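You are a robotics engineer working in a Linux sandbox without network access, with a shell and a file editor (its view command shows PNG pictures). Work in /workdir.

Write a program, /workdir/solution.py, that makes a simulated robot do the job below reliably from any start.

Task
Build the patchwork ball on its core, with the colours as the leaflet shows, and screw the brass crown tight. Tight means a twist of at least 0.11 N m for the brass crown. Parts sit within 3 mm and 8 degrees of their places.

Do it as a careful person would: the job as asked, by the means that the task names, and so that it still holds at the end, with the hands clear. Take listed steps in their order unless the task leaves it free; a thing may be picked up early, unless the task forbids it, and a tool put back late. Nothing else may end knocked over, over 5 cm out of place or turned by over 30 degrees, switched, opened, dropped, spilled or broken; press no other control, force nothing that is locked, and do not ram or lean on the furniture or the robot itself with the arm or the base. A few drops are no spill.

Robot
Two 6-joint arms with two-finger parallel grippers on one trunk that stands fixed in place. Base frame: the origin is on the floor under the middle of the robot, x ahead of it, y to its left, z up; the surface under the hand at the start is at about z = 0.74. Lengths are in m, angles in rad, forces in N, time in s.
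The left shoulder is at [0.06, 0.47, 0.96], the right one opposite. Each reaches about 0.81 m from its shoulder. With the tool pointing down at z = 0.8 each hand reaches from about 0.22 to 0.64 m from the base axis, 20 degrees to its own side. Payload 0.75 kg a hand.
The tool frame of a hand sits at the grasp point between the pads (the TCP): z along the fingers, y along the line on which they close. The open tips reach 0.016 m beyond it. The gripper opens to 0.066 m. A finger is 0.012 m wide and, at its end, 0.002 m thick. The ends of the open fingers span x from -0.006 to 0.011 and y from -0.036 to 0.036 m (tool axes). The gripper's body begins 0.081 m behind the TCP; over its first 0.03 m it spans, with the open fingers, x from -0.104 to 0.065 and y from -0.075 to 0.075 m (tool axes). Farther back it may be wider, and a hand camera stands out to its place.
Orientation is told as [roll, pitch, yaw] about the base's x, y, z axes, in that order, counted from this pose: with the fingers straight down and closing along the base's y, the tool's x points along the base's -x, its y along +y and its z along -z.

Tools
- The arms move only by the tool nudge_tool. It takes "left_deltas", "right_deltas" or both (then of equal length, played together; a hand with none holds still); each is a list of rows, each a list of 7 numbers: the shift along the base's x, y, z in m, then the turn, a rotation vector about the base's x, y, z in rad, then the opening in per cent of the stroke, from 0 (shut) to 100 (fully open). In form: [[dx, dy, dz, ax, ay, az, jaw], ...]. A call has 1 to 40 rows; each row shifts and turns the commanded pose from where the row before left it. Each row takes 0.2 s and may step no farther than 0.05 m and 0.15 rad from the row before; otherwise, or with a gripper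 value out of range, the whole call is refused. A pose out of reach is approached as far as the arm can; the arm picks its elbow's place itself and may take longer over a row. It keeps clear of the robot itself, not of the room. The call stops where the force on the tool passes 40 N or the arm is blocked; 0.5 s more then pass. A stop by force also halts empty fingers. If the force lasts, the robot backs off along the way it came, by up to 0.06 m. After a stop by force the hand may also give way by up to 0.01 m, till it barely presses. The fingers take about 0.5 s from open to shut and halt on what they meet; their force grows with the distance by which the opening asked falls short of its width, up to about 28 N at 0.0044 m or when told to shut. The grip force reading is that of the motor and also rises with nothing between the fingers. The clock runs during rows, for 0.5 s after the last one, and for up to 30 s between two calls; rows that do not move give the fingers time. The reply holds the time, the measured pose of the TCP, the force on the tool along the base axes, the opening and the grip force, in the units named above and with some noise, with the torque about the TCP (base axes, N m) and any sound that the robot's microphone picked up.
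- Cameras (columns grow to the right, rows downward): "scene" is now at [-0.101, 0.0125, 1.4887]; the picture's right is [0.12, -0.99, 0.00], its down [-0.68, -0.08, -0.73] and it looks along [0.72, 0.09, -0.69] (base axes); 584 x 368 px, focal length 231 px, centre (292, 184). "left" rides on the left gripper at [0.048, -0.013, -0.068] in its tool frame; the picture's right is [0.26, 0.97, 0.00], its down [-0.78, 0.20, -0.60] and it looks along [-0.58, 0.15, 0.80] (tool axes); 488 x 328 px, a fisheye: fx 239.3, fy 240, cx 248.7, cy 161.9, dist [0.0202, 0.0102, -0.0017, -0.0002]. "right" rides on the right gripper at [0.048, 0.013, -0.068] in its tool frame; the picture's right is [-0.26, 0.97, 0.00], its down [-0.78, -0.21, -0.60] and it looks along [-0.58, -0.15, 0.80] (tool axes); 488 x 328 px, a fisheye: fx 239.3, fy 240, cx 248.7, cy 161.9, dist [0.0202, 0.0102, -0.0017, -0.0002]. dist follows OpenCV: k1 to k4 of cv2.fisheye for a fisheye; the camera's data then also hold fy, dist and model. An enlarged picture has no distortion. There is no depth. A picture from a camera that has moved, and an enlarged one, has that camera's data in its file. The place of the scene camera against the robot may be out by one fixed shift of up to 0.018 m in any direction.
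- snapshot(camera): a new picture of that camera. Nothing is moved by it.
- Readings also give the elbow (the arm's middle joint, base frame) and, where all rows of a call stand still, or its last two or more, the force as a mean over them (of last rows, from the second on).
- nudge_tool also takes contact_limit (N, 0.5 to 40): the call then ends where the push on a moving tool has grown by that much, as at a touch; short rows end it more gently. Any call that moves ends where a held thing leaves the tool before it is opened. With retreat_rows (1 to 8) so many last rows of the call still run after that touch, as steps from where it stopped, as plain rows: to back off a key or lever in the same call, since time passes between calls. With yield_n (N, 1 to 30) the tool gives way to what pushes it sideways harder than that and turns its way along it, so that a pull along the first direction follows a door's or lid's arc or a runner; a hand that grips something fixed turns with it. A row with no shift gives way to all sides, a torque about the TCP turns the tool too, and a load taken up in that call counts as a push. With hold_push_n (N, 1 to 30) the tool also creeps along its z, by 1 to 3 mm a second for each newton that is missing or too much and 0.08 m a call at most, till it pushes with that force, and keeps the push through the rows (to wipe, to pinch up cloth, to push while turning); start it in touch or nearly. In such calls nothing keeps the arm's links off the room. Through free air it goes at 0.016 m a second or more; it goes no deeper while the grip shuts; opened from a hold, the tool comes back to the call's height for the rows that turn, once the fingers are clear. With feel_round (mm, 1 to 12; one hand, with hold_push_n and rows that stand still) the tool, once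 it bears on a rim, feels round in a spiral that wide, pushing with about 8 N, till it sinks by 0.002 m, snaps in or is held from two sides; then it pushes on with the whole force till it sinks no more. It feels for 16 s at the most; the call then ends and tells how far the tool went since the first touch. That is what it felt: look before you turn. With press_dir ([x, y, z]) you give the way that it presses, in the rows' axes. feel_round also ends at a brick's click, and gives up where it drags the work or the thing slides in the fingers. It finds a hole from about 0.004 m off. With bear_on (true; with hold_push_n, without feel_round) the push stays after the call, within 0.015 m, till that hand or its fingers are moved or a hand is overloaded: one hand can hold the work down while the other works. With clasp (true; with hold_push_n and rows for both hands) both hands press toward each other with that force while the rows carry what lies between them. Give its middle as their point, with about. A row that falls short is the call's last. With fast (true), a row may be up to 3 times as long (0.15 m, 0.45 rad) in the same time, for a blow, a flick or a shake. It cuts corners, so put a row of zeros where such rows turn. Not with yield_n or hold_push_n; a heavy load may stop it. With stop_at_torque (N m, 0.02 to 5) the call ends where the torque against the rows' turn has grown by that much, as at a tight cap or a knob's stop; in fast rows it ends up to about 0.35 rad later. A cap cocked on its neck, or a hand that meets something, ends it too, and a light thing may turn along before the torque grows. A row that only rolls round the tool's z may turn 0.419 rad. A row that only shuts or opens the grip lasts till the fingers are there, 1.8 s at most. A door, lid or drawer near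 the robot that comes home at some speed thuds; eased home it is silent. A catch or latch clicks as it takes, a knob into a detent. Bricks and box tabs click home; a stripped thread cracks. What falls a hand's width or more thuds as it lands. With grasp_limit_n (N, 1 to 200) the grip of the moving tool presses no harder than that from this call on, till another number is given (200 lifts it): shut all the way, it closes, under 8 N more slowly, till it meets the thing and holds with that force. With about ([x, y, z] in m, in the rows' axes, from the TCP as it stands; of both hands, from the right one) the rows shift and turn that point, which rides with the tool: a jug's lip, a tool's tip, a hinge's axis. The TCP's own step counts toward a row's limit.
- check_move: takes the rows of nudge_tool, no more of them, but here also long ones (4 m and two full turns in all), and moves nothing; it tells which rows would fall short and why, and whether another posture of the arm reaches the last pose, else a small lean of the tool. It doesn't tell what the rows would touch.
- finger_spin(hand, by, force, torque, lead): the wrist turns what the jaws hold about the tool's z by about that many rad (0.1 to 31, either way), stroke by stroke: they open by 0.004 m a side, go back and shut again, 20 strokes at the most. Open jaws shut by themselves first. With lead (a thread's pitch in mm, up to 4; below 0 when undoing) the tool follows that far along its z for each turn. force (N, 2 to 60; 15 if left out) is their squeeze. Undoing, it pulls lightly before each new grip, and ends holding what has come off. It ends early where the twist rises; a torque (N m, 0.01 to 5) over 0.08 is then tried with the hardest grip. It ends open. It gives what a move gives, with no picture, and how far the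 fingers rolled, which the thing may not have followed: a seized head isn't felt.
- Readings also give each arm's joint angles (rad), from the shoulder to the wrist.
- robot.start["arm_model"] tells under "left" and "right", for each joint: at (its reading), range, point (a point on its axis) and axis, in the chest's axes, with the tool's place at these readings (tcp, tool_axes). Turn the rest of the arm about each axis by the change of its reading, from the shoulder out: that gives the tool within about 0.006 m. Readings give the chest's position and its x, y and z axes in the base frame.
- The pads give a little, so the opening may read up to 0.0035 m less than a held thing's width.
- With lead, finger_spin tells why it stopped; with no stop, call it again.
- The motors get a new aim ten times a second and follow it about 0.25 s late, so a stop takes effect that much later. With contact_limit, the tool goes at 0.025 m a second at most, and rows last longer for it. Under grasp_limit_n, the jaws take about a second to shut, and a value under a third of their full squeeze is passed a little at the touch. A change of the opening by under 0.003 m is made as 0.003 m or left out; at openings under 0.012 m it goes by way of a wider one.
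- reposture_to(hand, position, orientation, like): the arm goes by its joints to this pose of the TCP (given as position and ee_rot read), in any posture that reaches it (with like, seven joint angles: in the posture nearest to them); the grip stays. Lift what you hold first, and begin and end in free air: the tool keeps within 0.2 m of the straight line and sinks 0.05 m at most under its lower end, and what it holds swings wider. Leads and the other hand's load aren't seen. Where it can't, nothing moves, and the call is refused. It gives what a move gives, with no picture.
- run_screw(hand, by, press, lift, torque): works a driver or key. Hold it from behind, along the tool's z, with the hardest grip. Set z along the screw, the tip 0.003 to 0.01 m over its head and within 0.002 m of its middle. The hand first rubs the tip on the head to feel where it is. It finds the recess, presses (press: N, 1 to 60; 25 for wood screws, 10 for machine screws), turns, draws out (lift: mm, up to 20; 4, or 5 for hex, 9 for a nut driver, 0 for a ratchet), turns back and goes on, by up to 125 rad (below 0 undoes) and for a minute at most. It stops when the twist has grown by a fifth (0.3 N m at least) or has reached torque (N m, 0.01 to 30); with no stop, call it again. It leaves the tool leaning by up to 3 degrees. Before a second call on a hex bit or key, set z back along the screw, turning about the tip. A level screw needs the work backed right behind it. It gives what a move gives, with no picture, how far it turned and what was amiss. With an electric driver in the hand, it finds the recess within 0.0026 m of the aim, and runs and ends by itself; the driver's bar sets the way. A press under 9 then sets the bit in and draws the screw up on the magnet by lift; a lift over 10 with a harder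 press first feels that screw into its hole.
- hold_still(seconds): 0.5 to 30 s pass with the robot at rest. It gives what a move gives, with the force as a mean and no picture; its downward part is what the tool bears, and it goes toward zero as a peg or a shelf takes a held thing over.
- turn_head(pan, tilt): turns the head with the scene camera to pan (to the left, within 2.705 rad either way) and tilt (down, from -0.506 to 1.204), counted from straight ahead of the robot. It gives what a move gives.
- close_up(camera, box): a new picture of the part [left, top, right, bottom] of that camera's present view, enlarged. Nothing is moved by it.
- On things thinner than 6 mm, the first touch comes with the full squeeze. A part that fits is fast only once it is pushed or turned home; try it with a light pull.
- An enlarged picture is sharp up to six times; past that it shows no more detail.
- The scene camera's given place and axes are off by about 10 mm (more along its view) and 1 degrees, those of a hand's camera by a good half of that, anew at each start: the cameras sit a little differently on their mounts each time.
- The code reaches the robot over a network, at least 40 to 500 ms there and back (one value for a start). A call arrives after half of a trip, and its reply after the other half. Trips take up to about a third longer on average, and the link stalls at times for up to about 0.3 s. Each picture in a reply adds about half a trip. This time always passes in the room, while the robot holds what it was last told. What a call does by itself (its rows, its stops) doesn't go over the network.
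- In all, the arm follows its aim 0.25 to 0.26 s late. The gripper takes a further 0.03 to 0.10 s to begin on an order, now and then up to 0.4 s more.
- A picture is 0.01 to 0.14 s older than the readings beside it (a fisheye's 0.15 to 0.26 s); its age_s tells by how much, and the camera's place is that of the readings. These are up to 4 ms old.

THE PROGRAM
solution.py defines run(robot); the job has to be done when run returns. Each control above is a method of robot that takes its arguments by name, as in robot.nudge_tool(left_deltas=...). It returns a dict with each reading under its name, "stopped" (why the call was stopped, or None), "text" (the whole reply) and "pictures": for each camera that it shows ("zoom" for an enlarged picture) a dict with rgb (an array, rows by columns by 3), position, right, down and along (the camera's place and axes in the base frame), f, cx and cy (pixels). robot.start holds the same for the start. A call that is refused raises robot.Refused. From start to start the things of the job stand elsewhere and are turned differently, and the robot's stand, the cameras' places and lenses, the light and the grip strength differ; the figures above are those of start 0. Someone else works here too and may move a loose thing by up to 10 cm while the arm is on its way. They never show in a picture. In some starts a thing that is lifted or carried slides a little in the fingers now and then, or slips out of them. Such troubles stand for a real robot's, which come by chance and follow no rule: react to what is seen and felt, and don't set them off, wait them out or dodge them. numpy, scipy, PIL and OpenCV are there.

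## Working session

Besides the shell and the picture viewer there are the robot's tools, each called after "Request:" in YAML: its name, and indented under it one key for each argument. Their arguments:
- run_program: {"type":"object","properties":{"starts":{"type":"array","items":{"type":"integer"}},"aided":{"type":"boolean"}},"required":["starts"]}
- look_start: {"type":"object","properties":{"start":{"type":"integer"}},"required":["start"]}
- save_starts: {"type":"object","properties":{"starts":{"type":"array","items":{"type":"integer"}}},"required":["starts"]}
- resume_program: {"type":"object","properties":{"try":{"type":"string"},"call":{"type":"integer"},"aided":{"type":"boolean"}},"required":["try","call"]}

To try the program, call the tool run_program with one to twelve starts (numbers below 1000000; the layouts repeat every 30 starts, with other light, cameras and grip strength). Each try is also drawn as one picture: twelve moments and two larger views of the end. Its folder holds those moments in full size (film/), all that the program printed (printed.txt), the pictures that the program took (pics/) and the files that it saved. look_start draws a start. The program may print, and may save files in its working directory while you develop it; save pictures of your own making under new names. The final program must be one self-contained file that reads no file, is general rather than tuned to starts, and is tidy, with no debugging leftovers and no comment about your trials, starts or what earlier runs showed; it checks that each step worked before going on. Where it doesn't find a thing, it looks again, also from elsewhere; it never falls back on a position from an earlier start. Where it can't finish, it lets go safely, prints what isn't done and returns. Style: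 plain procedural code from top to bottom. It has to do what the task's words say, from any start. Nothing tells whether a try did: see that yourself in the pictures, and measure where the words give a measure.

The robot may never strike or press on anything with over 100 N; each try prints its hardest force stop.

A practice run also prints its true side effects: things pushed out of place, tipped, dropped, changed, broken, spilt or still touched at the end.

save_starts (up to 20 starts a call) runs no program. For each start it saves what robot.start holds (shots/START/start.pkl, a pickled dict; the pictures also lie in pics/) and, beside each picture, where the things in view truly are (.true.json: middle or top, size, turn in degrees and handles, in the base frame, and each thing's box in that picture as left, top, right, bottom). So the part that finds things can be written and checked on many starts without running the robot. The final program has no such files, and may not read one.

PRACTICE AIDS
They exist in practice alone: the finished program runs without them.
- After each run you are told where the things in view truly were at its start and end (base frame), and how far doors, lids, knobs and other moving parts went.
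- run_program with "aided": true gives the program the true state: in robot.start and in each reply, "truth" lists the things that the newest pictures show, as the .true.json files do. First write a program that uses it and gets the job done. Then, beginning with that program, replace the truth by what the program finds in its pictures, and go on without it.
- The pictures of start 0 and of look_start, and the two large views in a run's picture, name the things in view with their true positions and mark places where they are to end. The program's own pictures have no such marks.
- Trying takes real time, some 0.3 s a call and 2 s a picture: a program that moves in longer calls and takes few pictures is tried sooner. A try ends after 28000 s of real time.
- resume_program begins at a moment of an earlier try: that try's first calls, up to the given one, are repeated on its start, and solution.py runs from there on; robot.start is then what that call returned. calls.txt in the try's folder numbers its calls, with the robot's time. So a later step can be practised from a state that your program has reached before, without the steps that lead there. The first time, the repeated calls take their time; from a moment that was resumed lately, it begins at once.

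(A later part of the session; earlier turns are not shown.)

```bash
cd /workdir && ls && wc -l src/*.py && cat build.py && cat mock.py
```

```text
__pycache__
build.py
c1.py
c29.txt
cal10.pkl
cal29.pkl
coreviews.pkl
coreviews2.pkl
d1.py
d2.py
dbg.py
dbg1.py
ed.py
exp
far.py
fr.py
g1.py
g2.py
g3.py
g4.py
g5.py
g6.py
g7.py
g8.py
geo_opt.py
geo_seg.py
k1.py
k2.py
lay.py
lib.py
m0.txt
m1.txt
mock.py
mont.py
pics
runs
s1.py
s2.py
s3.py
s4.py
s5.py
s6.py
segviews.pkl
shots
show.py
solution.py
src
src_v1
st.py
st10.pkl
start0
sumr.py
truth.py
vis.py
xlib.py
   73 src/a_geometry.py
   92 src/b_models.py
  209 src/c_vision.py
  115 src/d_arm.py
   69 src/e_eyes.py
   64 src/f_kinds.py
  141 src/g_finding.py
  263 src/h_planning.py
  202 src/i_looking.py
  289 src/j_handling.py
  246 src/k_job.py
 1763 total
import sys,glob
parts=sorted(glob.glob('/workdir/src/[a-y]_*.py'))
src=''.join(open(p).read() for p in parts)
open('/workdir/lib.py','w').write(src)
if len(sys.argv)>1: open('/workdir/solution.py','w').write(src+''.join(open(a).read() for a in sys.argv[1:]))
# kinematic dry run of the planner on the true layouts
import sys,time,lib; from lib import *; from truth import things
np.set_printoptions(precision=2,suppress=True,linewidth=170)
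def pose_of(t):
    k=t['name'].split()[-1]; c=np.array(t['centre'])
    if k=='segment':
        T=frame(c)@about_z(t['yaw']*DEG); return t['name'].split()[0],(T@about_x(np.pi) if t['tilt']>90 else T)@shift(-.0333,0,-.021)
    if k=='ring': return k,frame([*c[:2],.764])
    if k=='crown': return k,frame([*c[:2],.74])
    if k=='stand': return 'core',frame([*c[:2],.74])@about_z(t['yaw']*DEG)
LOG=[]
def pick_up(robot,thing,hand,grip):
    T=thing['pose']@grip['pose']; LOG.append('%s%s%d%s'%(thing['name'][:3],hand[0].upper(),lean(T)/DEG,'*'*(grip['cost']>1)))
    thing.update(grip=grip,pose=None); ARM[hand]['load']=thing; return True
def set_down(robot,hand,stances):
    thing=ARM[hand].pop('load'); _,pose=way_to_table(hand,thing['grip'],free_spots(hand,thing),stances,obstacles()); del thing['grip']
    if stances[0][2,2]<0: pose=shift(*apply(pose,SEGMENT_MIDDLE)[:2])@about_z(np.arctan2(pose[1,1],pose[0,1])-np.pi/2-(np.arctan2(DOME[1,1],DOME[0,1])-np.pi/2))@DOME
    elif thing['kind'] is KINDS['segment']: pose=shift(*apply(pose,SEGMENT_MIDDLE)[:2])@about_z(np.arctan2(pose[1,1],pose[0,1])-np.pi/2)@FLAT
    else: pose=shift(z=-.001)@pose
    thing['pose']=pose; LOG[-1]='('+LOG[-1]+')'
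def pull_core(robot,hand,grip,end):
    LOG.append('pull%s%d>%d,%d'%(hand[0].upper(),lean(core()['pose']@grip['pose'])/DEG,*end*100)); core()['pose']=shift(*end-core()['pose'][:2,3])@core()['pose']
def thread_on(robot,hand,seats):
    c,seat,drop=way_to_seat(hand,ARM[hand]['load']['grip'],seats,obstacles()); LOG[-1]+='/%d'%round(drop*1e3); return seat,drop
def fit_part(robot,name,seats,up=False):
    thing,hand,seat,drop=lib.bring_to_seat(robot,name,seats,up); ARM[hand].pop('load'); add_to_ball(thing,core()['pose']@seat['pose']); return seat
def find_all(robot,things,count):
    if any(t['pose'] is None for t in things): raise RuntimeError('lost '+things[0]['name'])
def visit(robot,thing): thing['doubt']=.004; return True
for f in (pick_up,set_down,pull_core,thread_on,fit_part,find_all,visit): setattr(lib,f.__name__,f)
def setup(s):
    THINGS.clear(); FIXTURES.clear(); LOG.clear(); SCENE["core's way"]=[]
    for t in things(s):
        p=pose_of(t)
        if p: THINGS.append(dict(name=p[0],kind=KINDS[KIND_OF[p[0]]],pose=p[1],doubt=.004 if p[0]=="core" else .02))
    THINGS.sort(key=lambda t:t['name']!='core'); ys=[t['pose'][1,3] for t in THINGS]
    SCENE['table']=((MAP[...,1]>min(min(ys)-.1,-.5))&(MAP[...,1]<max(ys)+.1)&(MAP[...,0]>.17)).astype(np.uint8); note_fixtures()
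if __name__=='__main__':
  for s in eval(sys.argv[1]):
    setup(s); t0=time.time()
    try:
        bring_core_near(None); LOG.append('|'); build_layer(None,("red","blue","cream"),True); fit_part(None,'ring',ring_seats()); build_layer(None,("blue","cream","red"),False); fit_part(None,'crown',crown_seats())
    except RuntimeError as e: LOG.append('FAIL '+str(e))
    print(s,'%.0fs'%(time.time()-t0),*LOG,flush=True)
```

```bash
cd /workdir && cat src/a_*.py src/b_*.py
```

```text
import cv2
import numpy as np
from numpy.linalg import inv, norm
from scipy.ndimage import gaussian_filter
from scipy.optimize import least_squares
from scipy.sparse import csr_matrix
from scipy.sparse.csgraph import dijkstra
from scipy.spatial import ConvexHull
from scipy.spatial.transform import Rotation

MM = 1e-3
DEG = np.pi / 180
TABLE = 0.74
UP = np.array([0.0, 0.0, 1.0])


# ---------------------------------------------------------------- frames

def turn(vector):
    return cv2.Rodrigues(np.array(vector, float))[0]


def rotvec(R):
    return Rotation.from_matrix(R).as_rotvec()


def frame(place=(0, 0, 0), R=None):
    T = np.eye(4)
    T[:3, 3] = place
    if R is not None:
        T[:3, :3] = R
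    return T


def shift(x=0, y=0, z=0):
    return frame((x, y, z))


def about_x(angle):
    c, s = np.cos(angle), np.sin(angle)
    return np.array([[1, 0, 0, 0], [0, c, -s, 0], [0, s, c, 0], [0, 0, 0, 1]])


def about_y(angle):
    c, s = np.cos(angle), np.sin(angle)
    return np.array([[c, 0, s, 0], [0, 1, 0, 0], [-s, 0, c, 0], [0, 0, 0, 1]])


def about_z(angle):
    c, s = np.cos(angle), np.sin(angle)
    return np.array([[c, -s, 0, 0], [s, c, 0, 0], [0, 0, 1, 0], [0, 0, 0, 1]])


def apply(T, points):
    return np.asarray(points) @ T[:3, :3].T + T[:3, 3]


def difference(A, B, pivot=(0, 0, 0)):
    """The shift of the pivot and the turn that lead from pose B to pose A."""
    return np.r_[apply(A, pivot) - apply(B, pivot), rotvec(A[:3, :3] @ B[:3, :3].T)]


def displaced(T, step, pivot=(0, 0, 0)):
    centre, R = apply(T, pivot), turn(step[3:])
    return frame(centre + step[:3] - R @ centre, R) @ T


def heading(T):
    return np.arctan2(T[1, 0], T[0, 0])


def wrap(angle):
    return (angle + np.pi) % (2 * np.pi) - np.pi


# ---------------------------------------------------------------- shapes (sizes in mm, as convex solids)

def circle(radius, z, count, at=(0, 0), phase=0):
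    angles = phase + np.arange(count) * 2 * np.pi / count
    return np.c_[at[0] + radius * np.cos(angles), at[1] + radius * np.sin(angles), np.full(count, z)]


def lathe(profile, count, at=(0, 0), phase=0):
    return np.vstack([circle(radius, z, count, at, phase) for radius, z in profile])


def solid(corners, spacing=1.5, crease=20):
    """A convex solid with its edges sampled as rows of place, direction, two face normals and sharpness."""
    corners = np.array(corners) * MM
    hull = ConvexHull(corners)
    edges = []
    for i, (triangle, neighbours) in enumerate(zip(hull.simplices, hull.neighbors)):
        for k, j in enumerate(neighbours):
            first, second = hull.equations[i, :3], hull.equations[j, :3]
            if j < i or first @ second > 0.99999:
                continue
            a, b = corners[np.delete(triangle, k)]
            count = max(1, round(norm(b - a) / spacing / MM))
            edges += [np.r_[a + t * (b - a), (b - a) / norm(b - a), first, second, first @ second < np.cos(crease * DEG)]
                      for t in (np.arange(count) + 0.5) / count]
    middle = corners.mean(0)
    return {"edges": np.array(edges), "planes": np.unique(hull.equations.round(6), axis=0), "corners": corners,
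            "middle": middle, "radius": norm(corners - middle, axis=1).max()}


def hole_rim(radius, z, facing, at=(0, 0), count=24):
    normals = np.tile([0, 0, facing], (count, 1))
    along = circle(1, 0, count, phase=np.pi / 2)
    return {"edges": np.c_[circle(radius, z, count, at) * MM, along, normals, normals, np.ones(count)], "planes": None}


def block(x, y, z):
    return solid([(a, b, c) for a in x for b in y for c in z], 1000)


def moved(shape, T):
    """The same shape, told in another frame."""
    parts = []
    for part in shape:
        edges = part["edges"].copy()
        edges[:, :3] = apply(T, edges[:, :3])
        edges[:, 3:12] = (edges[:, 3:12].reshape(-1, 3) @ T[:3, :3].T).reshape(-1, 9)
        parts.append(dict(part, edges=edges))
        if part["planes"] is not None:
            parts[-1].update(planes=part["planes"] @ inv(T), corners=apply(T, part["corners"]), middle=apply(T, part["middle"]))
    return parts


def segment_shape():
    """x points outward from the core's axis, z from the flat face to the pole."""
    corners = [[11.45, side * 5.85, z] for side in (-1, 1) for z in (0, 42)]
    for z in np.linspace(0, 42, 11):
        radius = np.sqrt(56.73 ** 2 - (z + 6.1) ** 2)
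        half = 30 * DEG - np.arcsin(1.3 / radius)
        corners += [[radius * np.cos(a) - 1.25, radius * np.sin(a), z] for a in np.linspace(-half, half, 11)]
    return [solid(corners), hole_rim(3.6, 42, 1, (19.65, 0)), hole_rim(3.6, 0, -1, (19.65, 0))]


def core_shape():
    """Foot, seat, hexagonal post, screw and six dowels, the first of them along x."""
    corner = 1 / np.cos(30 * DEG)
    post = [(10.55 * corner, 35.5), (10.55 * corner, 122.1), (7.05 * corner, 128.1)]
    return [solid(lathe([(60, 0), (60, 6.7)], 72), 3),
            solid(lathe([(28.75, 35), (28.75, 35.5)], 48), 3),
            solid(lathe(post, 6, phase=30 * DEG)),
            solid(lathe([(2.9, 128.1), (2.9, 138.9), (2.3, 139.5)], 16), crease=30),
            *[solid(lathe([(3.1, 35.5), (3.1, 124), (1.05, 127.15)], 12, at), 2.5, 50) for at in circle(19.65, 0, 6)]]


def finger_shapes(width):
    """Both fingers in the tool frame; only the edges near the tips are kept."""
    fingers = []
    for side in (-1, 1):
        tip = [[x, side * (width / MM / 2 + y), 16] for x in (-2.4, 7.4) for y in (0, 2.05)]
        root = [[x, side * (width / MM / 2 + y), -45] for x in (-25, 19.5) for y in (6.5, 30.1)]
        finger = solid(tip + root, crease=120)
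        finger["edges"] = finger["edges"][finger["edges"][:, 2] > -0.022]
        fingers.append(finger)
    return fingers


SEGMENT = segment_shape()
CORE = core_shape()
RING = [solid(lathe([(55.2, 0), (56.5, 1), (56.5, 8), (55.2, 9)], 72), 3, 60), hole_rim(23.25, 9, 1, count=48)]
CROWN = [solid(lathe([(28.5, 0), (28.5, 2), (7.3, 7)], 48), 2, 45), solid(lathe([(14, 16), (14, 28), (9, 32)], 12), crease=35)]
```

```bash
cd /workdir && cat src/c_*.py src/d_*.py
```

```text
# ---------------------------------------------------------------- fitting shapes to pictures

def stated_camera(picture):
    axes = np.c_[picture["right"], picture["down"], picture["along"]]
    return frame(picture["position"], Rotation.from_matrix(axes).as_matrix())


def as_view(picture, eye, screens=()):
    """An undistorted picture with its camera's pose and the (shape, pose) pairs that stand in its way."""
    logs = np.log(picture["rgb"].astype(np.float32) + 12)
    red, green, blue = cv2.split(logs)
    tones = cv2.merge([logs.mean(2), 1.5 * (red - blue), 2.5 * (green - (red + blue) / 2)])
    return {"rgb": picture["rgb"], "tones": tones, "f": picture["f"], "eye": eye, "screens": list(screens),
            "centre": np.array([picture["cx"], picture["cy"]]) - 0.5}


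def pixels(view, points):
    """Where points, given in the camera's frame, show."""
    return points[..., :2] / points[..., 2:] * view["f"] + view["centre"]


def hidden(points, eye, shape, owner=None):
    covered = np.zeros(len(points), bool)
    rays = eye - points
    rays /= norm(rays, axis=1)[:, None]
    for k, part in enumerate(shape):
        if part["planes"] is None:
            continue
        to_middle = part["middle"] - points
        near = ~covered & ((to_middle ** 2).sum(1) - (to_middle * rays).sum(1) ** 2 < part["radius"] ** 2)
        if owner is not None:
            near &= owner != k
        if near.any():
            normals, offsets = part["planes"][:, :3], part["planes"][:, 3]
            slope = rays[near] @ normals.T + 1e-12
            meet = -(points[near] @ normals.T + offsets) / slope
            enter, leave = np.where(slope < 0, meet, -1).max(1), np.where(slope > 0, meet, 9).min(1)
            covered[near] = np.maximum(enter, 0.4 * MM) < leave
    return covered


def outline(view, shape, pose):
    """The visible edge points of a shape: their places, pixels, outward picture normals and weights."""
    T = inv(view["eye"]) @ pose
    eye = inv(T)[:3, 3]
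    edges = np.vstack([part["edges"] for part in shape])
    owner = np.concatenate([np.full(len(part["edges"]), k) for k, part in enumerate(shape)])
    rays = eye - edges[:, :3]
    rays /= norm(rays, axis=1)[:, None]
    first, second = (rays * edges[:, 6:9]).sum(1), (rays * edges[:, 9:12]).sum(1)
    border = (first > 0) != (second > 0)
    seen = apply(T, edges[:, :3])
    at = pixels(view, seen)
    keep = border | ((first > 0.1) & (second > 0.1) & (edges[:, 12] > 0))
    keep &= (seen[:, 2] > 0.01) & (at > 3).all(1) & (at < np.array(view["rgb"].shape[1::-1]) - 4).all(1)
    keep[keep] = ~hidden(edges[keep, :3], eye, shape, owner[keep])
    for screen, place in view["screens"]:
        into = inv(place) @ view["eye"]
        keep[keep] = ~hidden(apply(into, seen[keep]), into[:3, 3], screen)
    edges, seen, at = edges[keep], seen[keep], at[keep]
    along = pixels(view, seen + edges[:, 3:6] @ T[:3, :3].T * 1e-4) - at
    length = norm(along, axis=1) + 1e-12
    across = np.c_[along[:, 1], -along[:, 0]] / length[:, None]
    outward = pixels(view, seen + (edges[:, 6:9] + edges[:, 9:12]) @ T[:3, :3].T * 1e-4) - at
    across *= np.where((across * outward).sum(1) < 0, -1, 1)[:, None]
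    return {"points": edges[:, :3], "seen": seen, "at": at, "across": across, "border": border[keep],
            "weight": np.minimum(1, length * seen[:, 2] / view["f"] / 1e-4)}


def profiles(image, line, steps):
    """The image sampled across each outline point."""
    along = np.c_[-line["across"][:, 1], line["across"][:, 0]]
    grids = [(line["at"] + a * along)[:, None] + steps[None, :, None] * line["across"][:, None] for a in (-2, 0, 2)]
    return sum(cv2.remap(image, grid.astype(np.float32), None, cv2.INTER_LINEAR, borderMode=cv2.BORDER_REPLICATE)
               for grid in grids) / 3


def edge_candidates(view, line, reach, mask):
    """Offsets of the picture's edges across each outline point, and how much each looks like the shape's edge."""
    grain = max(1, reach / 4)
    steps = np.arange(-14, 15) * 0.75 * grain
    if ("blurred", grain) not in view:
        view["blurred", grain] = cv2.GaussianBlur(view["tones"], (0, 0), 0.6 * grain)
    tones = profiles(view["blurred", grain], line, steps)
    strength = norm(tones[:, 2:] - tones[:, :-2], axis=2)
    before, here, after = strength[:, :-2], strength[:, 1:-1], strength[:, 2:]
    fraction = np.clip(0.5 * (after - before) / (2 * here - before - after + 1e-9), -0.5, 0.5)
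    likeness = ((here >= after) & (here > before)) * here ** 2 / (here ** 2 + 0.07 ** 2)
    if mask is not None:
        inside = np.pad(profiles(cv2.GaussianBlur(mask, (0, 0), 1.5 * grain), line, steps), ((0, 0), (1, 1)), "edge")
        leaving = np.clip(2 * (inside[:, :-6] - inside[:, 6:]), 0, 1)
        likeness *= np.where(line["border"][:, None], 0.1 + 0.9 * leaving, 0.5)
    return steps[2:-2] + fraction * 0.75 * grain, likeness


def fit(view, shape, pose, prior, spread, pivot, mask=None, reaches=(8, 5, 3, 2, 1.5, 1, 1)):
    """Draw a pose onto the picture's edges; gives the share of the outline that is confirmed, and the pose."""
    stiffness = 1 / np.array(spread) ** 2
    for reach in reaches:
        line = outline(view, shape, pose)
        if len(line["at"]) < 20:
            return 0.0, pose
        offsets, likeness = edge_candidates(view, line, reach, mask)
        seen, across = line["seen"], line["across"]
        pull = np.c_[across, -(across * seen[:, :2]).sum(1) / seen[:, 2]] * view["f"] / seen[:, 2:]
        pull = pull @ view["eye"][:3, :3].T
        jacobian = np.c_[pull, np.cross(apply(pose, line["points"]) - apply(pose, pivot), pull)]
        strayed, step = difference(pose, prior, pivot), np.zeros(6)
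        for _ in range(4):
            votes = likeness * np.exp(-0.5 * ((offsets - (jacobian @ step)[:, None]) / reach) ** 2)
            total = votes.sum(1)
            confidence = total / (total + 0.25)
            weighted = jacobian.T * line["weight"] * confidence / (2.5 * reach) ** 2
            step = np.linalg.solve(weighted @ jacobian + np.diag(stiffness),
                                   weighted @ ((votes * offsets).sum(1) / (total + 1e-9)) - stiffness * strayed)
        pose = displaced(pose, step, pivot)
    return confidence @ line["weight"] / line["weight"].sum(), pose


def edge_maps(view, scale, mask):
    """For 16 directions, how much each pixel looks like an inner edge and like the shape's border."""
    def slopes(image, blur):
        small = cv2.resize(image, None, fx=1 / scale, fy=1 / scale, interpolation=cv2.INTER_AREA)
        small = cv2.GaussianBlur(small, (0, 0), blur)
        return cv2.Sobel(small, cv2.CV_32F, 1, 0) / 4, cv2.Sobel(small, cv2.CV_32F, 0, 1) / 4

    def widened(image):
        return cv2.dilate(image.astype(np.float32), np.ones((3, 3)))

    right, down = slopes(view["tones"], 0.7)
    mask_slopes = None if mask is None else slopes(mask, 1.2)
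    maps = []
    for angle in np.arange(16) * np.pi / 8:
        c, s = np.cos(angle), np.sin(angle)
        across, along = ((right * c + down * s) ** 2).sum(2), ((down * c - right * s) ** 2).sum(2)
        edge = cv2.GaussianBlur(widened(across / (across + 2 * along + 0.12 ** 2)), (0, 0), 0.8)
        if mask is None:
            maps.append((edge, edge))
        else:
            leaving = widened(np.clip(-3 * (mask_slopes[0] * c + mask_slopes[1] * s), 0, 1))
            maps.append((0.5 * edge, edge * (0.15 + 0.85 * leaving)))
    return np.array(maps)


def on_level(view, pixel, height):
    """The point at the given height that shows at a pixel."""
    place = view["eye"][:3, 3]
    ray = view["eye"][:3, :3] @ np.r_[(pixel - view["centre"]) / view["f"], 1]
    return place + ray * (height - place[2]) / ray[2]


def search(view, shape, poses, reach, pivot, mask=None, keep=4, scale=4):
    """Slide each pose across the picture by up to reach, at its own height; gives the best-matching ones."""
    to_camera = inv(view["eye"])
    half = int(reach * view["f"] / abs(apply(to_camera @ poses[0], pivot)[2]) / scale) + 1
    if view.get("edge maps", (0,))[0] is not mask:
        view["edge maps"] = mask, edge_maps(view, scale, mask)
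    maps = np.pad(view["edge maps"][1], [(0, 0), (0, 0), (half + 1, half + 1), (half + 1, half + 1)], constant_values=0.1)
    found = []
    for pose in poses:
        line = outline(view, shape, pose)
        if len(line["at"]) < 20:
            continue
        some = slice(None, None, max(1, len(line["at"]) // 150))
        cells = np.round((line["at"][some] + 0.5) / scale + 0.5).astype(int)
        directions = np.round(np.arctan2(line["across"][some, 1], line["across"][some, 0]) * 8 / np.pi).astype(int) % 16
        weights = line["weight"][some].astype(np.float32)
        match = sum(weight * maps[direction, int(border), v:v + 2 * half + 1, u:u + 2 * half + 1]
                    for (u, v), direction, border, weight in zip(cells, directions, line["border"][some], weights))
        match /= weights.sum()
        centre = apply(pose, pivot)
        pixel = pixels(view, apply(to_camera, centre))
        for v, u in zip(*np.nonzero((match == cv2.dilate(match, np.ones((5, 5)))) & (match > 0.85 * match.max()))):
            slide = on_level(view, pixel + scale * np.array([u - half, v - half]), centre[2]) - centre
            found.append((match[v, u], frame(slide) @ pose))
    return [pose for _, pose in sorted(found, key=score_of, reverse=True)[:keep]]


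def score_of(candidate):
    return candidate[0]


def silhouette(view, shape, pose):
    filled = np.zeros(view["rgb"].shape[:2], np.uint8)
    for part in shape:
        if part["planes"] is not None:
            corners = apply(inv(view["eye"]) @ pose, part["corners"])
            corners[:, 2] = np.maximum(corners[:, 2], 0.005)
            cv2.fillConvexPoly(filled, cv2.convexHull(pixels(view, corners).round().astype(np.int32)), 1)
    return filled


def colour_mask(view, shape, pose, pivot, doubt):
    """How likely each pixel is to belong to a thing, learned from the colours in and around its expected place."""
    free = sum(silhouette(view, *screen) for screen in view["screens"][:1]) == 0
    filled = silhouette(view, shape, pose)
    scale = view["f"] / apply(inv(view["eye"]) @ pose, pivot)[2]
    depth, distance = (cv2.distanceTransform(image, cv2.DIST_L2, 3) / scale for image in (filled, 1 - filled))
    bins = np.clip((cv2.GaussianBlur(view["tones"], (0, 0), 1) - [2, -3, -2.5]) / [0.2, 0.14, 0.1], 0, [19, 47, 39])
    bins = tuple(bins.astype(int).transpose(2, 0, 1))
    densities = []
    for sample in (free & (depth > min(doubt, 0.5 * depth.max())), (distance > doubt) & (distance < doubt + 0.025)):
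        counts = np.zeros((20, 48, 40))
        np.add.at(counts, tuple(index[sample] for index in bins), 1 / (sample.sum() + 1))
        densities.append(gaussian_filter(counts, 0.7))
    inside, outside = densities
    return ((inside + 1e-6) / (inside + outside + 2e-6)).astype(np.float32)[bins]


# ---------------------------------------------------------------- arms

SIDE = {"left": 1, "right": -1}
LOWEST = np.array([-3.054, -1.815, 0.035, -3.054, -1.833, -3.054])
HIGHEST = np.array([3.054, 1.2217, 3.107, 3.054, 2.199, 3.054])
FRICTION = np.array([3.5, 9.5, 6.0, 1.5, 0.5, 3.5]) * 1e-3  # how far a moving joint trails its command
DOWN = about_y(np.pi)
FULL_OPENING = 0.066
READINGS = {}
ARM = {hand: {"offset": np.zeros(6), "slack": np.zeros(6), "jaw": 100} for hand in SIDE}


def shoulder(hand):
    return np.array([0.06, 0.47 * SIDE[hand], 0.96])


def forward(hand, q):
    return (frame(shoulder(hand)) @ about_z(q[0]) @ about_y(q[1]) @ shift(0.0595, 0, 0.3) @ about_y(q[2])
            @ shift(z=0.3) @ about_z(q[3]) @ about_y(q[4]) @ about_z(q[5]) @ shift(z=0.1998))


def inverse(hand, T):
    """The joint angles for a tool pose, or None beyond the arm's length."""
    upper, bend = np.hypot(0.0595, 0.3), np.arctan2(0.0595, 0.3)
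    wrist = T[:3, 3] - 0.1998 * T[:3, 2] - shoulder(hand)
    cosine = (wrist @ wrist - upper ** 2 - 0.09) / (0.6 * upper)
    if abs(cosine) > 1:
        return None
    elbow = np.arccos(cosine)
    swing = np.arctan2(wrist[1], wrist[0])
    lean = np.arctan2(np.hypot(*wrist[:2]), wrist[2]) - np.arctan2(0.3 * np.sin(elbow), upper + 0.3 * cosine)
    M = (about_z(swing) @ about_y(lean + elbow)).T @ T
    return np.array([swing, lean - bend, elbow + bend, np.arctan2(M[1, 2], M[0, 2]),
                     np.arccos(np.clip(M[2, 2], -1, 1)), np.arctan2(M[2, 1], -M[2, 0])])


def motor_angles(hand):
    R = Rotation.from_euler("xyz", READINGS[hand + "_ee_rot"]).as_matrix()
    return inverse(hand, frame(READINGS[hand + "_position"], R) @ DOWN)


def joints(hand):
    return motor_angles(hand) + ARM[hand]["offset"]


def tool(hand):
    return forward(hand, joints(hand))


def opening(hand):
    return READINGS[hand + "_gripper_width"]


def sag(q):
    elbow, forearm = 0.306 * np.sin(q[1] + 0.196), 0.3 * np.sin(q[1] + q[2])
    return np.array([0, 0.05 * elbow + 0.031 * forearm, 0.031 * forearm, 0, 0, 0])


def commanded(hand, q, slack):
    """The pose to ask for so that the arm, sagging and trailing, comes to the joint angles q."""
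    return forward(hand, q - ARM[hand]["offset"] + slack - sag(q))


def play(robot, hand, rows, **options):
    """Send rows; tell whether all of them ran."""
    for first in range(0, len(rows), 40):
        reply = robot.nudge_tool(**{hand + "_deltas": rows[first:first + 40]}, **options)
        READINGS.update(reply)
        if reply["stopped"] or any("out of reach" in key for key in reply):
            ARM[hand]["slack"] = sag(joints(hand))
            return False
    return True


def follow(robot, hand, path, stride=0.045, rest=0, **options):
    """Go through a list of joint angles, leading each joint by what its friction holds back."""
    arm, q = ARM[hand], joints(hand)
    pose, rows = commanded(hand, q, arm["slack"]), []
    for goal in path:
        slack = np.where(abs(goal - q) > 1.5e-3, FRICTION * np.sign(goal - q), arm["slack"])
        count = 1
        while True:
            poses = [pose] + [commanded(hand, q + (goal - q) * t, arm["slack"] + (slack - arm["slack"]) * t)
                              for t in np.arange(1, count + 1) / count]
            steps = np.array([difference(b, a) for a, b in zip(poses, poses[1:])])
            excess = max(norm(steps[:, :3], axis=1).max() / stride, norm(steps[:, 3:], axis=1).max() / 0.145)
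            if excess <= 1:
                break
            count = int(np.ceil(count * excess))
        rows += [step + [arm["jaw"]] for step in steps.tolist()]
        pose, q, arm["slack"] = poses[-1], goal, slack
    return play(robot, hand, rows + [[0] * 6 + [arm["jaw"]]] * rest, **options)


def straight(hand, start, goal, spacing=0.02):
    """Joint angles along the straight way between two tool poses."""
    step = difference(goal, start)
    count = int(max(norm(step[:3]) / spacing, norm(step[3:]) / 0.14)) + 1
    return [inverse(hand, displaced(start, step * t)) for t in np.arange(1, count + 1) / count]


def settle(robot, hand, goal, tolerance=2 * MM):
    """Correct the tool's pose by its readings until it is within the tolerance."""
    for _ in range(6):
        miss, q, aim = difference(goal, tool(hand)), joints(hand), inverse(hand, goal)
        if aim is None or (norm(miss[:2]) < tolerance and abs(miss[2]) < 0.75 * tolerance):
            return
        follow(robot, hand, [q + 0.7 * (aim - q)], stride=0.003, rest=1)


def set_jaws(robot, hand, width, **options):
    ARM[hand]["jaw"] = float(np.clip(100 * width / FULL_OPENING, 0, 100))
    play(robot, hand, [[0] * 6 + [ARM[hand]["jaw"]]], **options)
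```

```bash
cd /workdir && cat src/e_*.py src/f_*.py src/g_*.py
```

```text
# ---------------------------------------------------------------- hand cameras and their calibration

SIGHTINGS = []  # measurements of the core, from which the joints' offsets and the cameras' mounts are learned
SITES = []  # the places (x, y, heading) at which the core has stood
CORE_PIVOT = (0, 0, 0.1)


def eye(hand):
    return tool(hand) @ ARM[hand]["mount"]


def close_view(robot, hand, centre, radius):
    """An enlarged view of a ball of space, or None if the hand's camera doesn't face it."""
    focal, middle, size = ARM[hand]["lens"]
    x, y, z = apply(inv(eye(hand)), centre)
    angle = np.arctan2(np.hypot(x, y), z)
    at = middle + focal * angle * np.array([x, y]) / np.hypot(x, y)
    half = np.clip(focal * np.arcsin(min(1, radius / norm([x, y, z]))), 40, size.min() / 2)
    at = np.clip(at, half, size - half)
    picture = robot.close_up(camera=hand, box=np.r_[at - half, at + half].astype(int).tolist())["pictures"]["zoom"]
    return as_view(picture, eye(hand), [(finger_shapes(opening(hand)), tool(hand))])


def learn_mount(robot, hand):
    """Find the camera's true place on the hand from how it sees the open fingers."""
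    lens = robot.start["pictures"][hand]
    ARM[hand]["lens"] = lens["f"], np.array([lens["cx"], lens["cy"]]), np.array(lens["rgb"].shape[1::-1])
    picture = robot.close_up(camera=hand, box=[84, 0, 412, 328])["pictures"]["zoom"]
    stated = inv(tool(hand)) @ stated_camera(picture)
    view, fingers = as_view(picture, stated), finger_shapes(opening(hand))
    light = view["tones"][..., 0]
    dark = np.clip((np.percentile(light, 75) - light) / 0.5, 0, 1).astype(np.float32)
    starts = [search(view, fingers, [frame(stated[:3, 2] * depth)], 0.012, (0, 0, 0), dark, keep=1)[0]
              for depth in (-0.016, -0.008, 0, 0.008, 0.016)]
    score, pose = max((fit(view, fingers, start, np.eye(4), [0.01] * 3 + [0.012] * 3, stated[:3, 3], dark)
                       for start in starts), key=score_of)
    ARM[hand]["mount"] = ARM[hand]["first mount"] = inv(pose) @ stated
    return score


def site_pose(site):
    return shift(site[0], site[1], TABLE) @ about_z(site[2])


def upright(pose):
    return site_pose([*pose[:2, 3], heading(pose)])


def calibrate():
    """Fit the joints' offsets, the cameras' mounts and the core's places to all sightings."""
    def unpack(values):
        for hand, part in zip(SIDE, values[:24].reshape(2, 12)):
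            ARM[hand]["offset"] = part[:6]
            ARM[hand]["mount"] = ARM[hand]["first mount"] @ frame(part[6:9], turn(part[9:]))
            ARM[hand]["learned"] = part
        SITES[:] = values[24:].reshape(-1, 3)

    def misfits(values):
        unpack(values)
        misses = [difference(forward(hand, angles + ARM[hand]["offset"]) @ ARM[hand]["mount"] @ seen,
                             site_pose(SITES[site]), CORE_PIVOT) / ([0.4 * MM] * 3 + [0.15 * DEG] * 3)
                  for hand, angles, seen, site in SIGHTINGS]
        tamed = [miss / (1 + miss @ miss / 50) ** 0.25 for miss in misses]
        return np.concatenate(tamed + [values[:24] / np.tile([2.5 * DEG] * 6 + [1.5 * MM] * 3 + [0.5 * DEG] * 3, 2)])

    values = np.concatenate([ARM[hand].get("learned", np.zeros(12)) for hand in SIDE] + SITES)
    unpack(least_squares(misfits, values, x_scale=0.01, max_nfev=8).x)


# ---------------------------------------------------------------- the kinds of things

def corners_of(shape):
    return np.vstack([part["corners"] for part in shape if part["planes"] is not None])


def lying(shape, middle, down, height=0):
    """The pose of a shape on the table, its middle over the origin and one of its own directions pointing down."""
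    R = Rotation.align_vectors([-UP], [down])[0].as_matrix()
    T = frame(-R @ middle, R)
    return shift(z=TABLE + height - apply(T, corners_of(shape))[:, 2].min()) @ T


def pinches(a, b, depth, cost, pad=2.5):
    """Grips from all sides that close on the points a and b (mm) with the tips reaching so much beyond them."""
    grips = []
    for first, second in ((a, b), (b, a)):
        y = np.subtract(second, first) / norm(np.subtract(second, first))
        x = np.cross(y, UP) / norm(np.cross(y, UP))
        chord = frame(np.add(a, b) / 2 * MM, np.c_[x, y, np.cross(x, y)])
        grips += [{"pose": chord @ about_y(spin) @ shift(-pad * MM, 0, (depth - 16) * MM), "cost": cost,
                   "width": norm(np.subtract(a, b)) * MM} for spin in np.arange(0, 360, 5) * DEG]
    return grips


def all_round(grips, step):
    return [dict(grip, pose=about_z(angle * DEG) @ grip["pose"]) for angle in range(0, 360, step) for grip in grips]


def segment_grips():
    """The firmest grip is from a side face to the opposite corner; others serve to move a segment about."""
    grips = []
    for x, y, z in ((47.7, 26.8, 4), (47.1, 26.4, 8), (46, 25.8, 12), (44.6, 25, 16)):
        grips += pinches((11.5, 0, z), (x + 6.6, 0, z), 4.5, 1.2 + z / 30)
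        grips += pinches((x, -y, z), (x, y, z), 4.5, 1.8 + z / 30)
        for side in (-1, 1):
            corner, normal = np.array([x, -side * y, z]), np.array([-0.5, side * 0.866, 0])
            grips += pinches(corner - (0.67 + corner @ normal) * normal, corner, 4.5, z / 30)
            grips += pinches((11.5, -5.8 * side, z), (x + 4.7, 14.3 * side, z), 4.5, 1.5 + z / 30)
    return grips


SEGMENT_MIDDLE = np.array([33.4, 0, 17]) * MM
FLAT, DOME = (lying(SEGMENT, SEGMENT_MIDDLE, down) for down in (-UP, (0.831, 0, 0.556)))
ON_SIDES = [lying(SEGMENT, SEGMENT_MIDDLE, (-0.5, 0.866 * side, 0)) for side in (-1, 1)]
PEGGED = lying(SEGMENT, SEGMENT_MIDDLE, UP, 0.012)
ON_TABLE, ON_REST = shift(z=TABLE), shift(z=TABLE + 0.024)

# period: the turn after which a kind looks the same; bulk: the room that it takes up; rests: how it can lie
KINDS = {
    "segment": {"shape": SEGMENT, "middle": SEGMENT_MIDDLE, "radius": 0.034, "period": 360, "bulk": SEGMENT[:1],
                "rests": [FLAT, PEGGED, DOME, *ON_SIDES], "grips": segment_grips()},
    "ring": {"shape": RING, "middle": 0.0045 * UP, "radius": 0.057, "period": 10,
             "bulk": [solid(lathe([(57, 0), (57, 9)], 24))], "rests": [ON_REST, ON_TABLE],
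             "grips": all_round(pinches((23.25, 0, 6.5), (56.5, 0, 6.5), 4, 0), 15)},
    "crown": {"shape": CROWN, "middle": 0.014 * UP, "radius": 0.031, "period": 30, "bulk": CROWN, "rests": [ON_TABLE],
              "grips": all_round(pinches((-13.5, 0, 22), (13.5, 0, 22), 8, 0, 0), 15)},
    "core": {"shape": CORE, "middle": 0.05 * UP, "radius": 0.075, "period": 60,
             "bulk": [solid(lathe([(61, 0), (61, 6.7), (29, 35.5)], 24)), *CORE[2:]], "rests": [ON_TABLE],
             "grips": all_round(pinches((-22.75, 0, 60), (22.75, 0, 60), 16, 0), 60)}}
HIGH_CORE_GRIPS = all_round(pinches((-22.75, 0, 112), (22.75, 0, 112), 12, 0), 60)
KIND_OF = {"core": "core", "ring": "ring", "crown": "crown", "red": "segment", "blue": "segment", "cream": "segment"}


# ---------------------------------------------------------------- finding things

THINGS = []  # each with its name, kind and pose
SCENE = {"marks": [], "refuted": [], "core's way": []}
STANDING = [0.02, 0.02, 0.002, 0.025, 0.025, 0.3]  # how far a fit may stray for a thing that stands on something
LEANING = [0.02, 0.02, 0.008, 0.3, 0.3, 0.3]
CELL = 0.004
MAP = np.array([0.16, -0.76]) + CELL * np.dstack(np.mgrid[:180, :380])  # the x and y of each cell of the table's map


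def core():
    return THINGS[0]


def middle(thing):
    return apply(thing["pose"], thing["kind"]["middle"])


def underside(thing):
    """How high over the table a thing's lowest point is."""
    return apply(thing["pose"], corners_of(thing["kind"]["bulk"]))[:, 2].min() - TABLE


def ramp(values, low, high):
    return np.clip((values - low) / (high - low), 0, 1).astype(np.float32)


def from_above(view, image, height):
    """A picture redrawn as a map of the level at that height; rows run along x, columns along y."""
    seen = apply(inv(view["eye"]), np.dstack([MAP, np.full(MAP.shape[:2], height)]))
    at = np.where(seen[..., 2:] > 0.01, pixels(view, seen), -9).astype(np.float32)
    return cv2.remap(cv2.GaussianBlur(image, (0, 0), 1.5), at, None, cv2.INTER_LINEAR)


def colours(view):
    """How much each pixel looks like the bare table and like each thing, judged against the table's wood."""
    red, green, blue = cv2.split(cv2.GaussianBlur(np.log(view["rgb"].astype(np.float32) + 6), (0, 0), 1))
    warm, yellow = red - green, green - blue
    woody = (abs(warm - 0.26) < 0.14) & (abs(yellow - 0.38) < 0.2)
    warm, yellow, light = (channel - np.median(channel[woody]) for channel in (warm, yellow, green))
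    greenish = 0.5 * yellow - warm
    return {"wood": ramp(abs(greenish), 0.1, 0.06) * ramp(abs(yellow), 0.3, 0.22),
            "red": ramp(warm, 0.2, 0.5) * ramp(greenish, -0.15, -0.3),
            "blue": ramp(yellow, -0.45, -0.65),
            "cream": ramp(greenish, 0.04, 0.09) * ramp(yellow, 0.3, 0.15) * ramp(yellow, -0.42, -0.32)
            * ramp(light, -0.6, -0.3),
            "ring": ramp(greenish, 0.06, 0.12) * ramp(yellow, 0.08, 0.18) * ramp(yellow, 0.7, 0.5),
            "crown": ramp(greenish, 0.05, 0.15) * ramp(yellow, 0.3, 0.5),
            "core": ramp(light, -0.25, -0.5) * ramp(yellow, -0.05, -0.15) * ramp(yellow, -0.65, -0.5)
            * ramp(warm, 0.1, 0)}


def filled_in(mask, size):
    return cv2.morphologyEx(mask, cv2.MORPH_CLOSE, cv2.getStructuringElement(cv2.MORPH_ELLIPSE, (size, size)))


def cut_out(view, mask, centre, radius, size=192):
    """The part of a view and of its mask around a point, brought to a fixed size."""
    seen = apply(inv(view["eye"]), centre)
    zoom = size / 2 / (view["f"] * radius / seen[2])
    offset = size / 2 - zoom * pixels(view, seen)
    rgb, mask = (cv2.warpAffine(image, np.c_[zoom * np.eye(2), offset], (size, size), borderMode=cv2.BORDER_REPLICATE)
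                 for image in (view["rgb"], mask))
    cx, cy = zoom * view["centre"] + offset + 0.5
    return as_view({"rgb": rgb, "f": zoom * view["f"], "cx": cx, "cy": cy}, view["eye"]), mask


def best_fit(view, kind, poses, reach, spread, mask, keep=4):
    """The best of the poses, each slid by up to reach and then fitted, as (score, pose)."""
    starts = search(view, kind["shape"], poses, reach, kind["middle"], mask, keep, min(4, len(view["rgb"]) // 64))
    fits = [fit(view, kind["shape"], start, start, spread, kind["middle"], mask) for start in starts]
    return max(fits, key=score_of, default=(0.0, poses[0]))


def any_way_up(view, kind, place, mask):
    """For each way in which a thing can rest, its best fit near a place, as (score, pose)."""
    fits = []
    for rest in kind["rests"]:
        poses = [shift(*place[:2]) @ about_z(angle * DEG) @ rest for angle in range(0, kind["period"], 10)]
        fits.append(best_fit(view, kind, poses, 0.025, STANDING, mask, 5))
    return fits


def candidates(view, tints, name, count, open_ground):
    """Try a thing's shape on the blobs of its colour; gives (score, name, pose) for each of them."""
    kind = KINDS[KIND_OF[name]]
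    height = TABLE + 0.01 if name == "core" else apply(kind["rests"][0], kind["middle"])[2]
    chart, size = from_above(view, tints[name], height), kind["radius"] / CELL
    blobs = (cv2.GaussianBlur(chart, (0, 0), 0.5 * size) - cv2.GaussianBlur(chart, (0, 0), 1.3 * size)) * open_ground
    peaks = np.argwhere((blobs == cv2.dilate(blobs, np.ones((11, 11)))) & (blobs > 0.04))
    found = []
    for cell in peaks[np.argsort(-blobs[tuple(peaks.T)])][:count]:
        part, mask = cut_out(view, tints[name], np.r_[MAP[tuple(cell)], height + 0.04 * (name == "core")], kind["radius"] + 0.035)
        score, pose = max(any_way_up(part, kind, MAP[tuple(cell)], None if name == "core" else filled_in(mask, 9)),
                          key=score_of)
        if name != "core" and score > 0.25:
            score, pose = fit(part, kind["shape"], pose, pose, STANDING, kind["middle"],
                              colour_mask(part, kind["shape"], pose, kind["middle"], 0.003), (3, 2, 1, 1))
        inside = silhouette(part, kind["shape"], pose)
        around = cv2.dilate(inside, np.ones((31, 31))) - inside
        contrast = (mask * inside).sum() / (inside.sum() + 1) - (mask * around).sum() / (around.sum() + 1)
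        score *= 0.85 ** sum(norm(place - apply(pose, kind["middle"])) < 0.025 for place in SCENE["refuted"])
        found.append((score * (0.6 + 0.4 * ramp(contrast, 0.1, 0.35)) * (contrast > 0.05), name, pose))
    return found


def find_missing(view, ground):
    """Give a pose to those things without one that show in the view."""
    unexplained, found = np.ones(view["rgb"].shape[:2], np.uint8), []
    for thing in THINGS:
        if thing["pose"] is not None and thing["name"] == "core":
            unexplained &= 1 - cv2.dilate(silhouette(view, thing["kind"]["shape"], thing["pose"]), np.ones((5, 5)))
        elif thing["pose"] is not None:
            ground = ground * (norm(MAP - middle(thing)[:2], axis=2) > 0.025)
    tints = {name: tint * unexplained for name, tint in colours(view).items()}
    for name in KIND_OF:
        count = sum(thing["name"] == name for thing in missing())
        if count:
            found += candidates(view, tints, name, 2 * count + 3, ground)
    for score, name, pose in sorted(found, key=score_of, reverse=True):
        thing = next((thing for thing in missing() if thing["name"] == name), None)
        if thing and score > 0.44:
            centre = apply(pose, thing["kind"]["middle"])
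            if all(other["pose"] is None or norm((middle(other) - centre)[:2]) > 0.03 for other in THINGS):
                thing.update(pose=pose, doubt=0.025)
                if view["eye"] is SCENE["eye"]:
                    thing["ray"] = apply(inv(view["eye"]), centre)


def missing():
    return [thing for thing in THINGS if thing["pose"] is None and "grip" not in thing]


def table_top(view, tints):
    """The map cells that lie on the table, with the strip that the robot's own plate hides."""
    wood = cv2.morphologyEx((from_above(view, tints["wood"], TABLE) > 0.5).astype(np.uint8), cv2.MORPH_OPEN, np.ones((7, 7)))
    outlines, _ = cv2.findContours(wood, cv2.RETR_EXTERNAL, cv2.CHAIN_APPROX_SIMPLE)
    seen = max(outlines, key=cv2.contourArea)
    return cv2.fillConvexPoly(np.zeros_like(wood), cv2.convexHull(np.vstack([seen, seen - np.int32([0, 16])])), 1)
```

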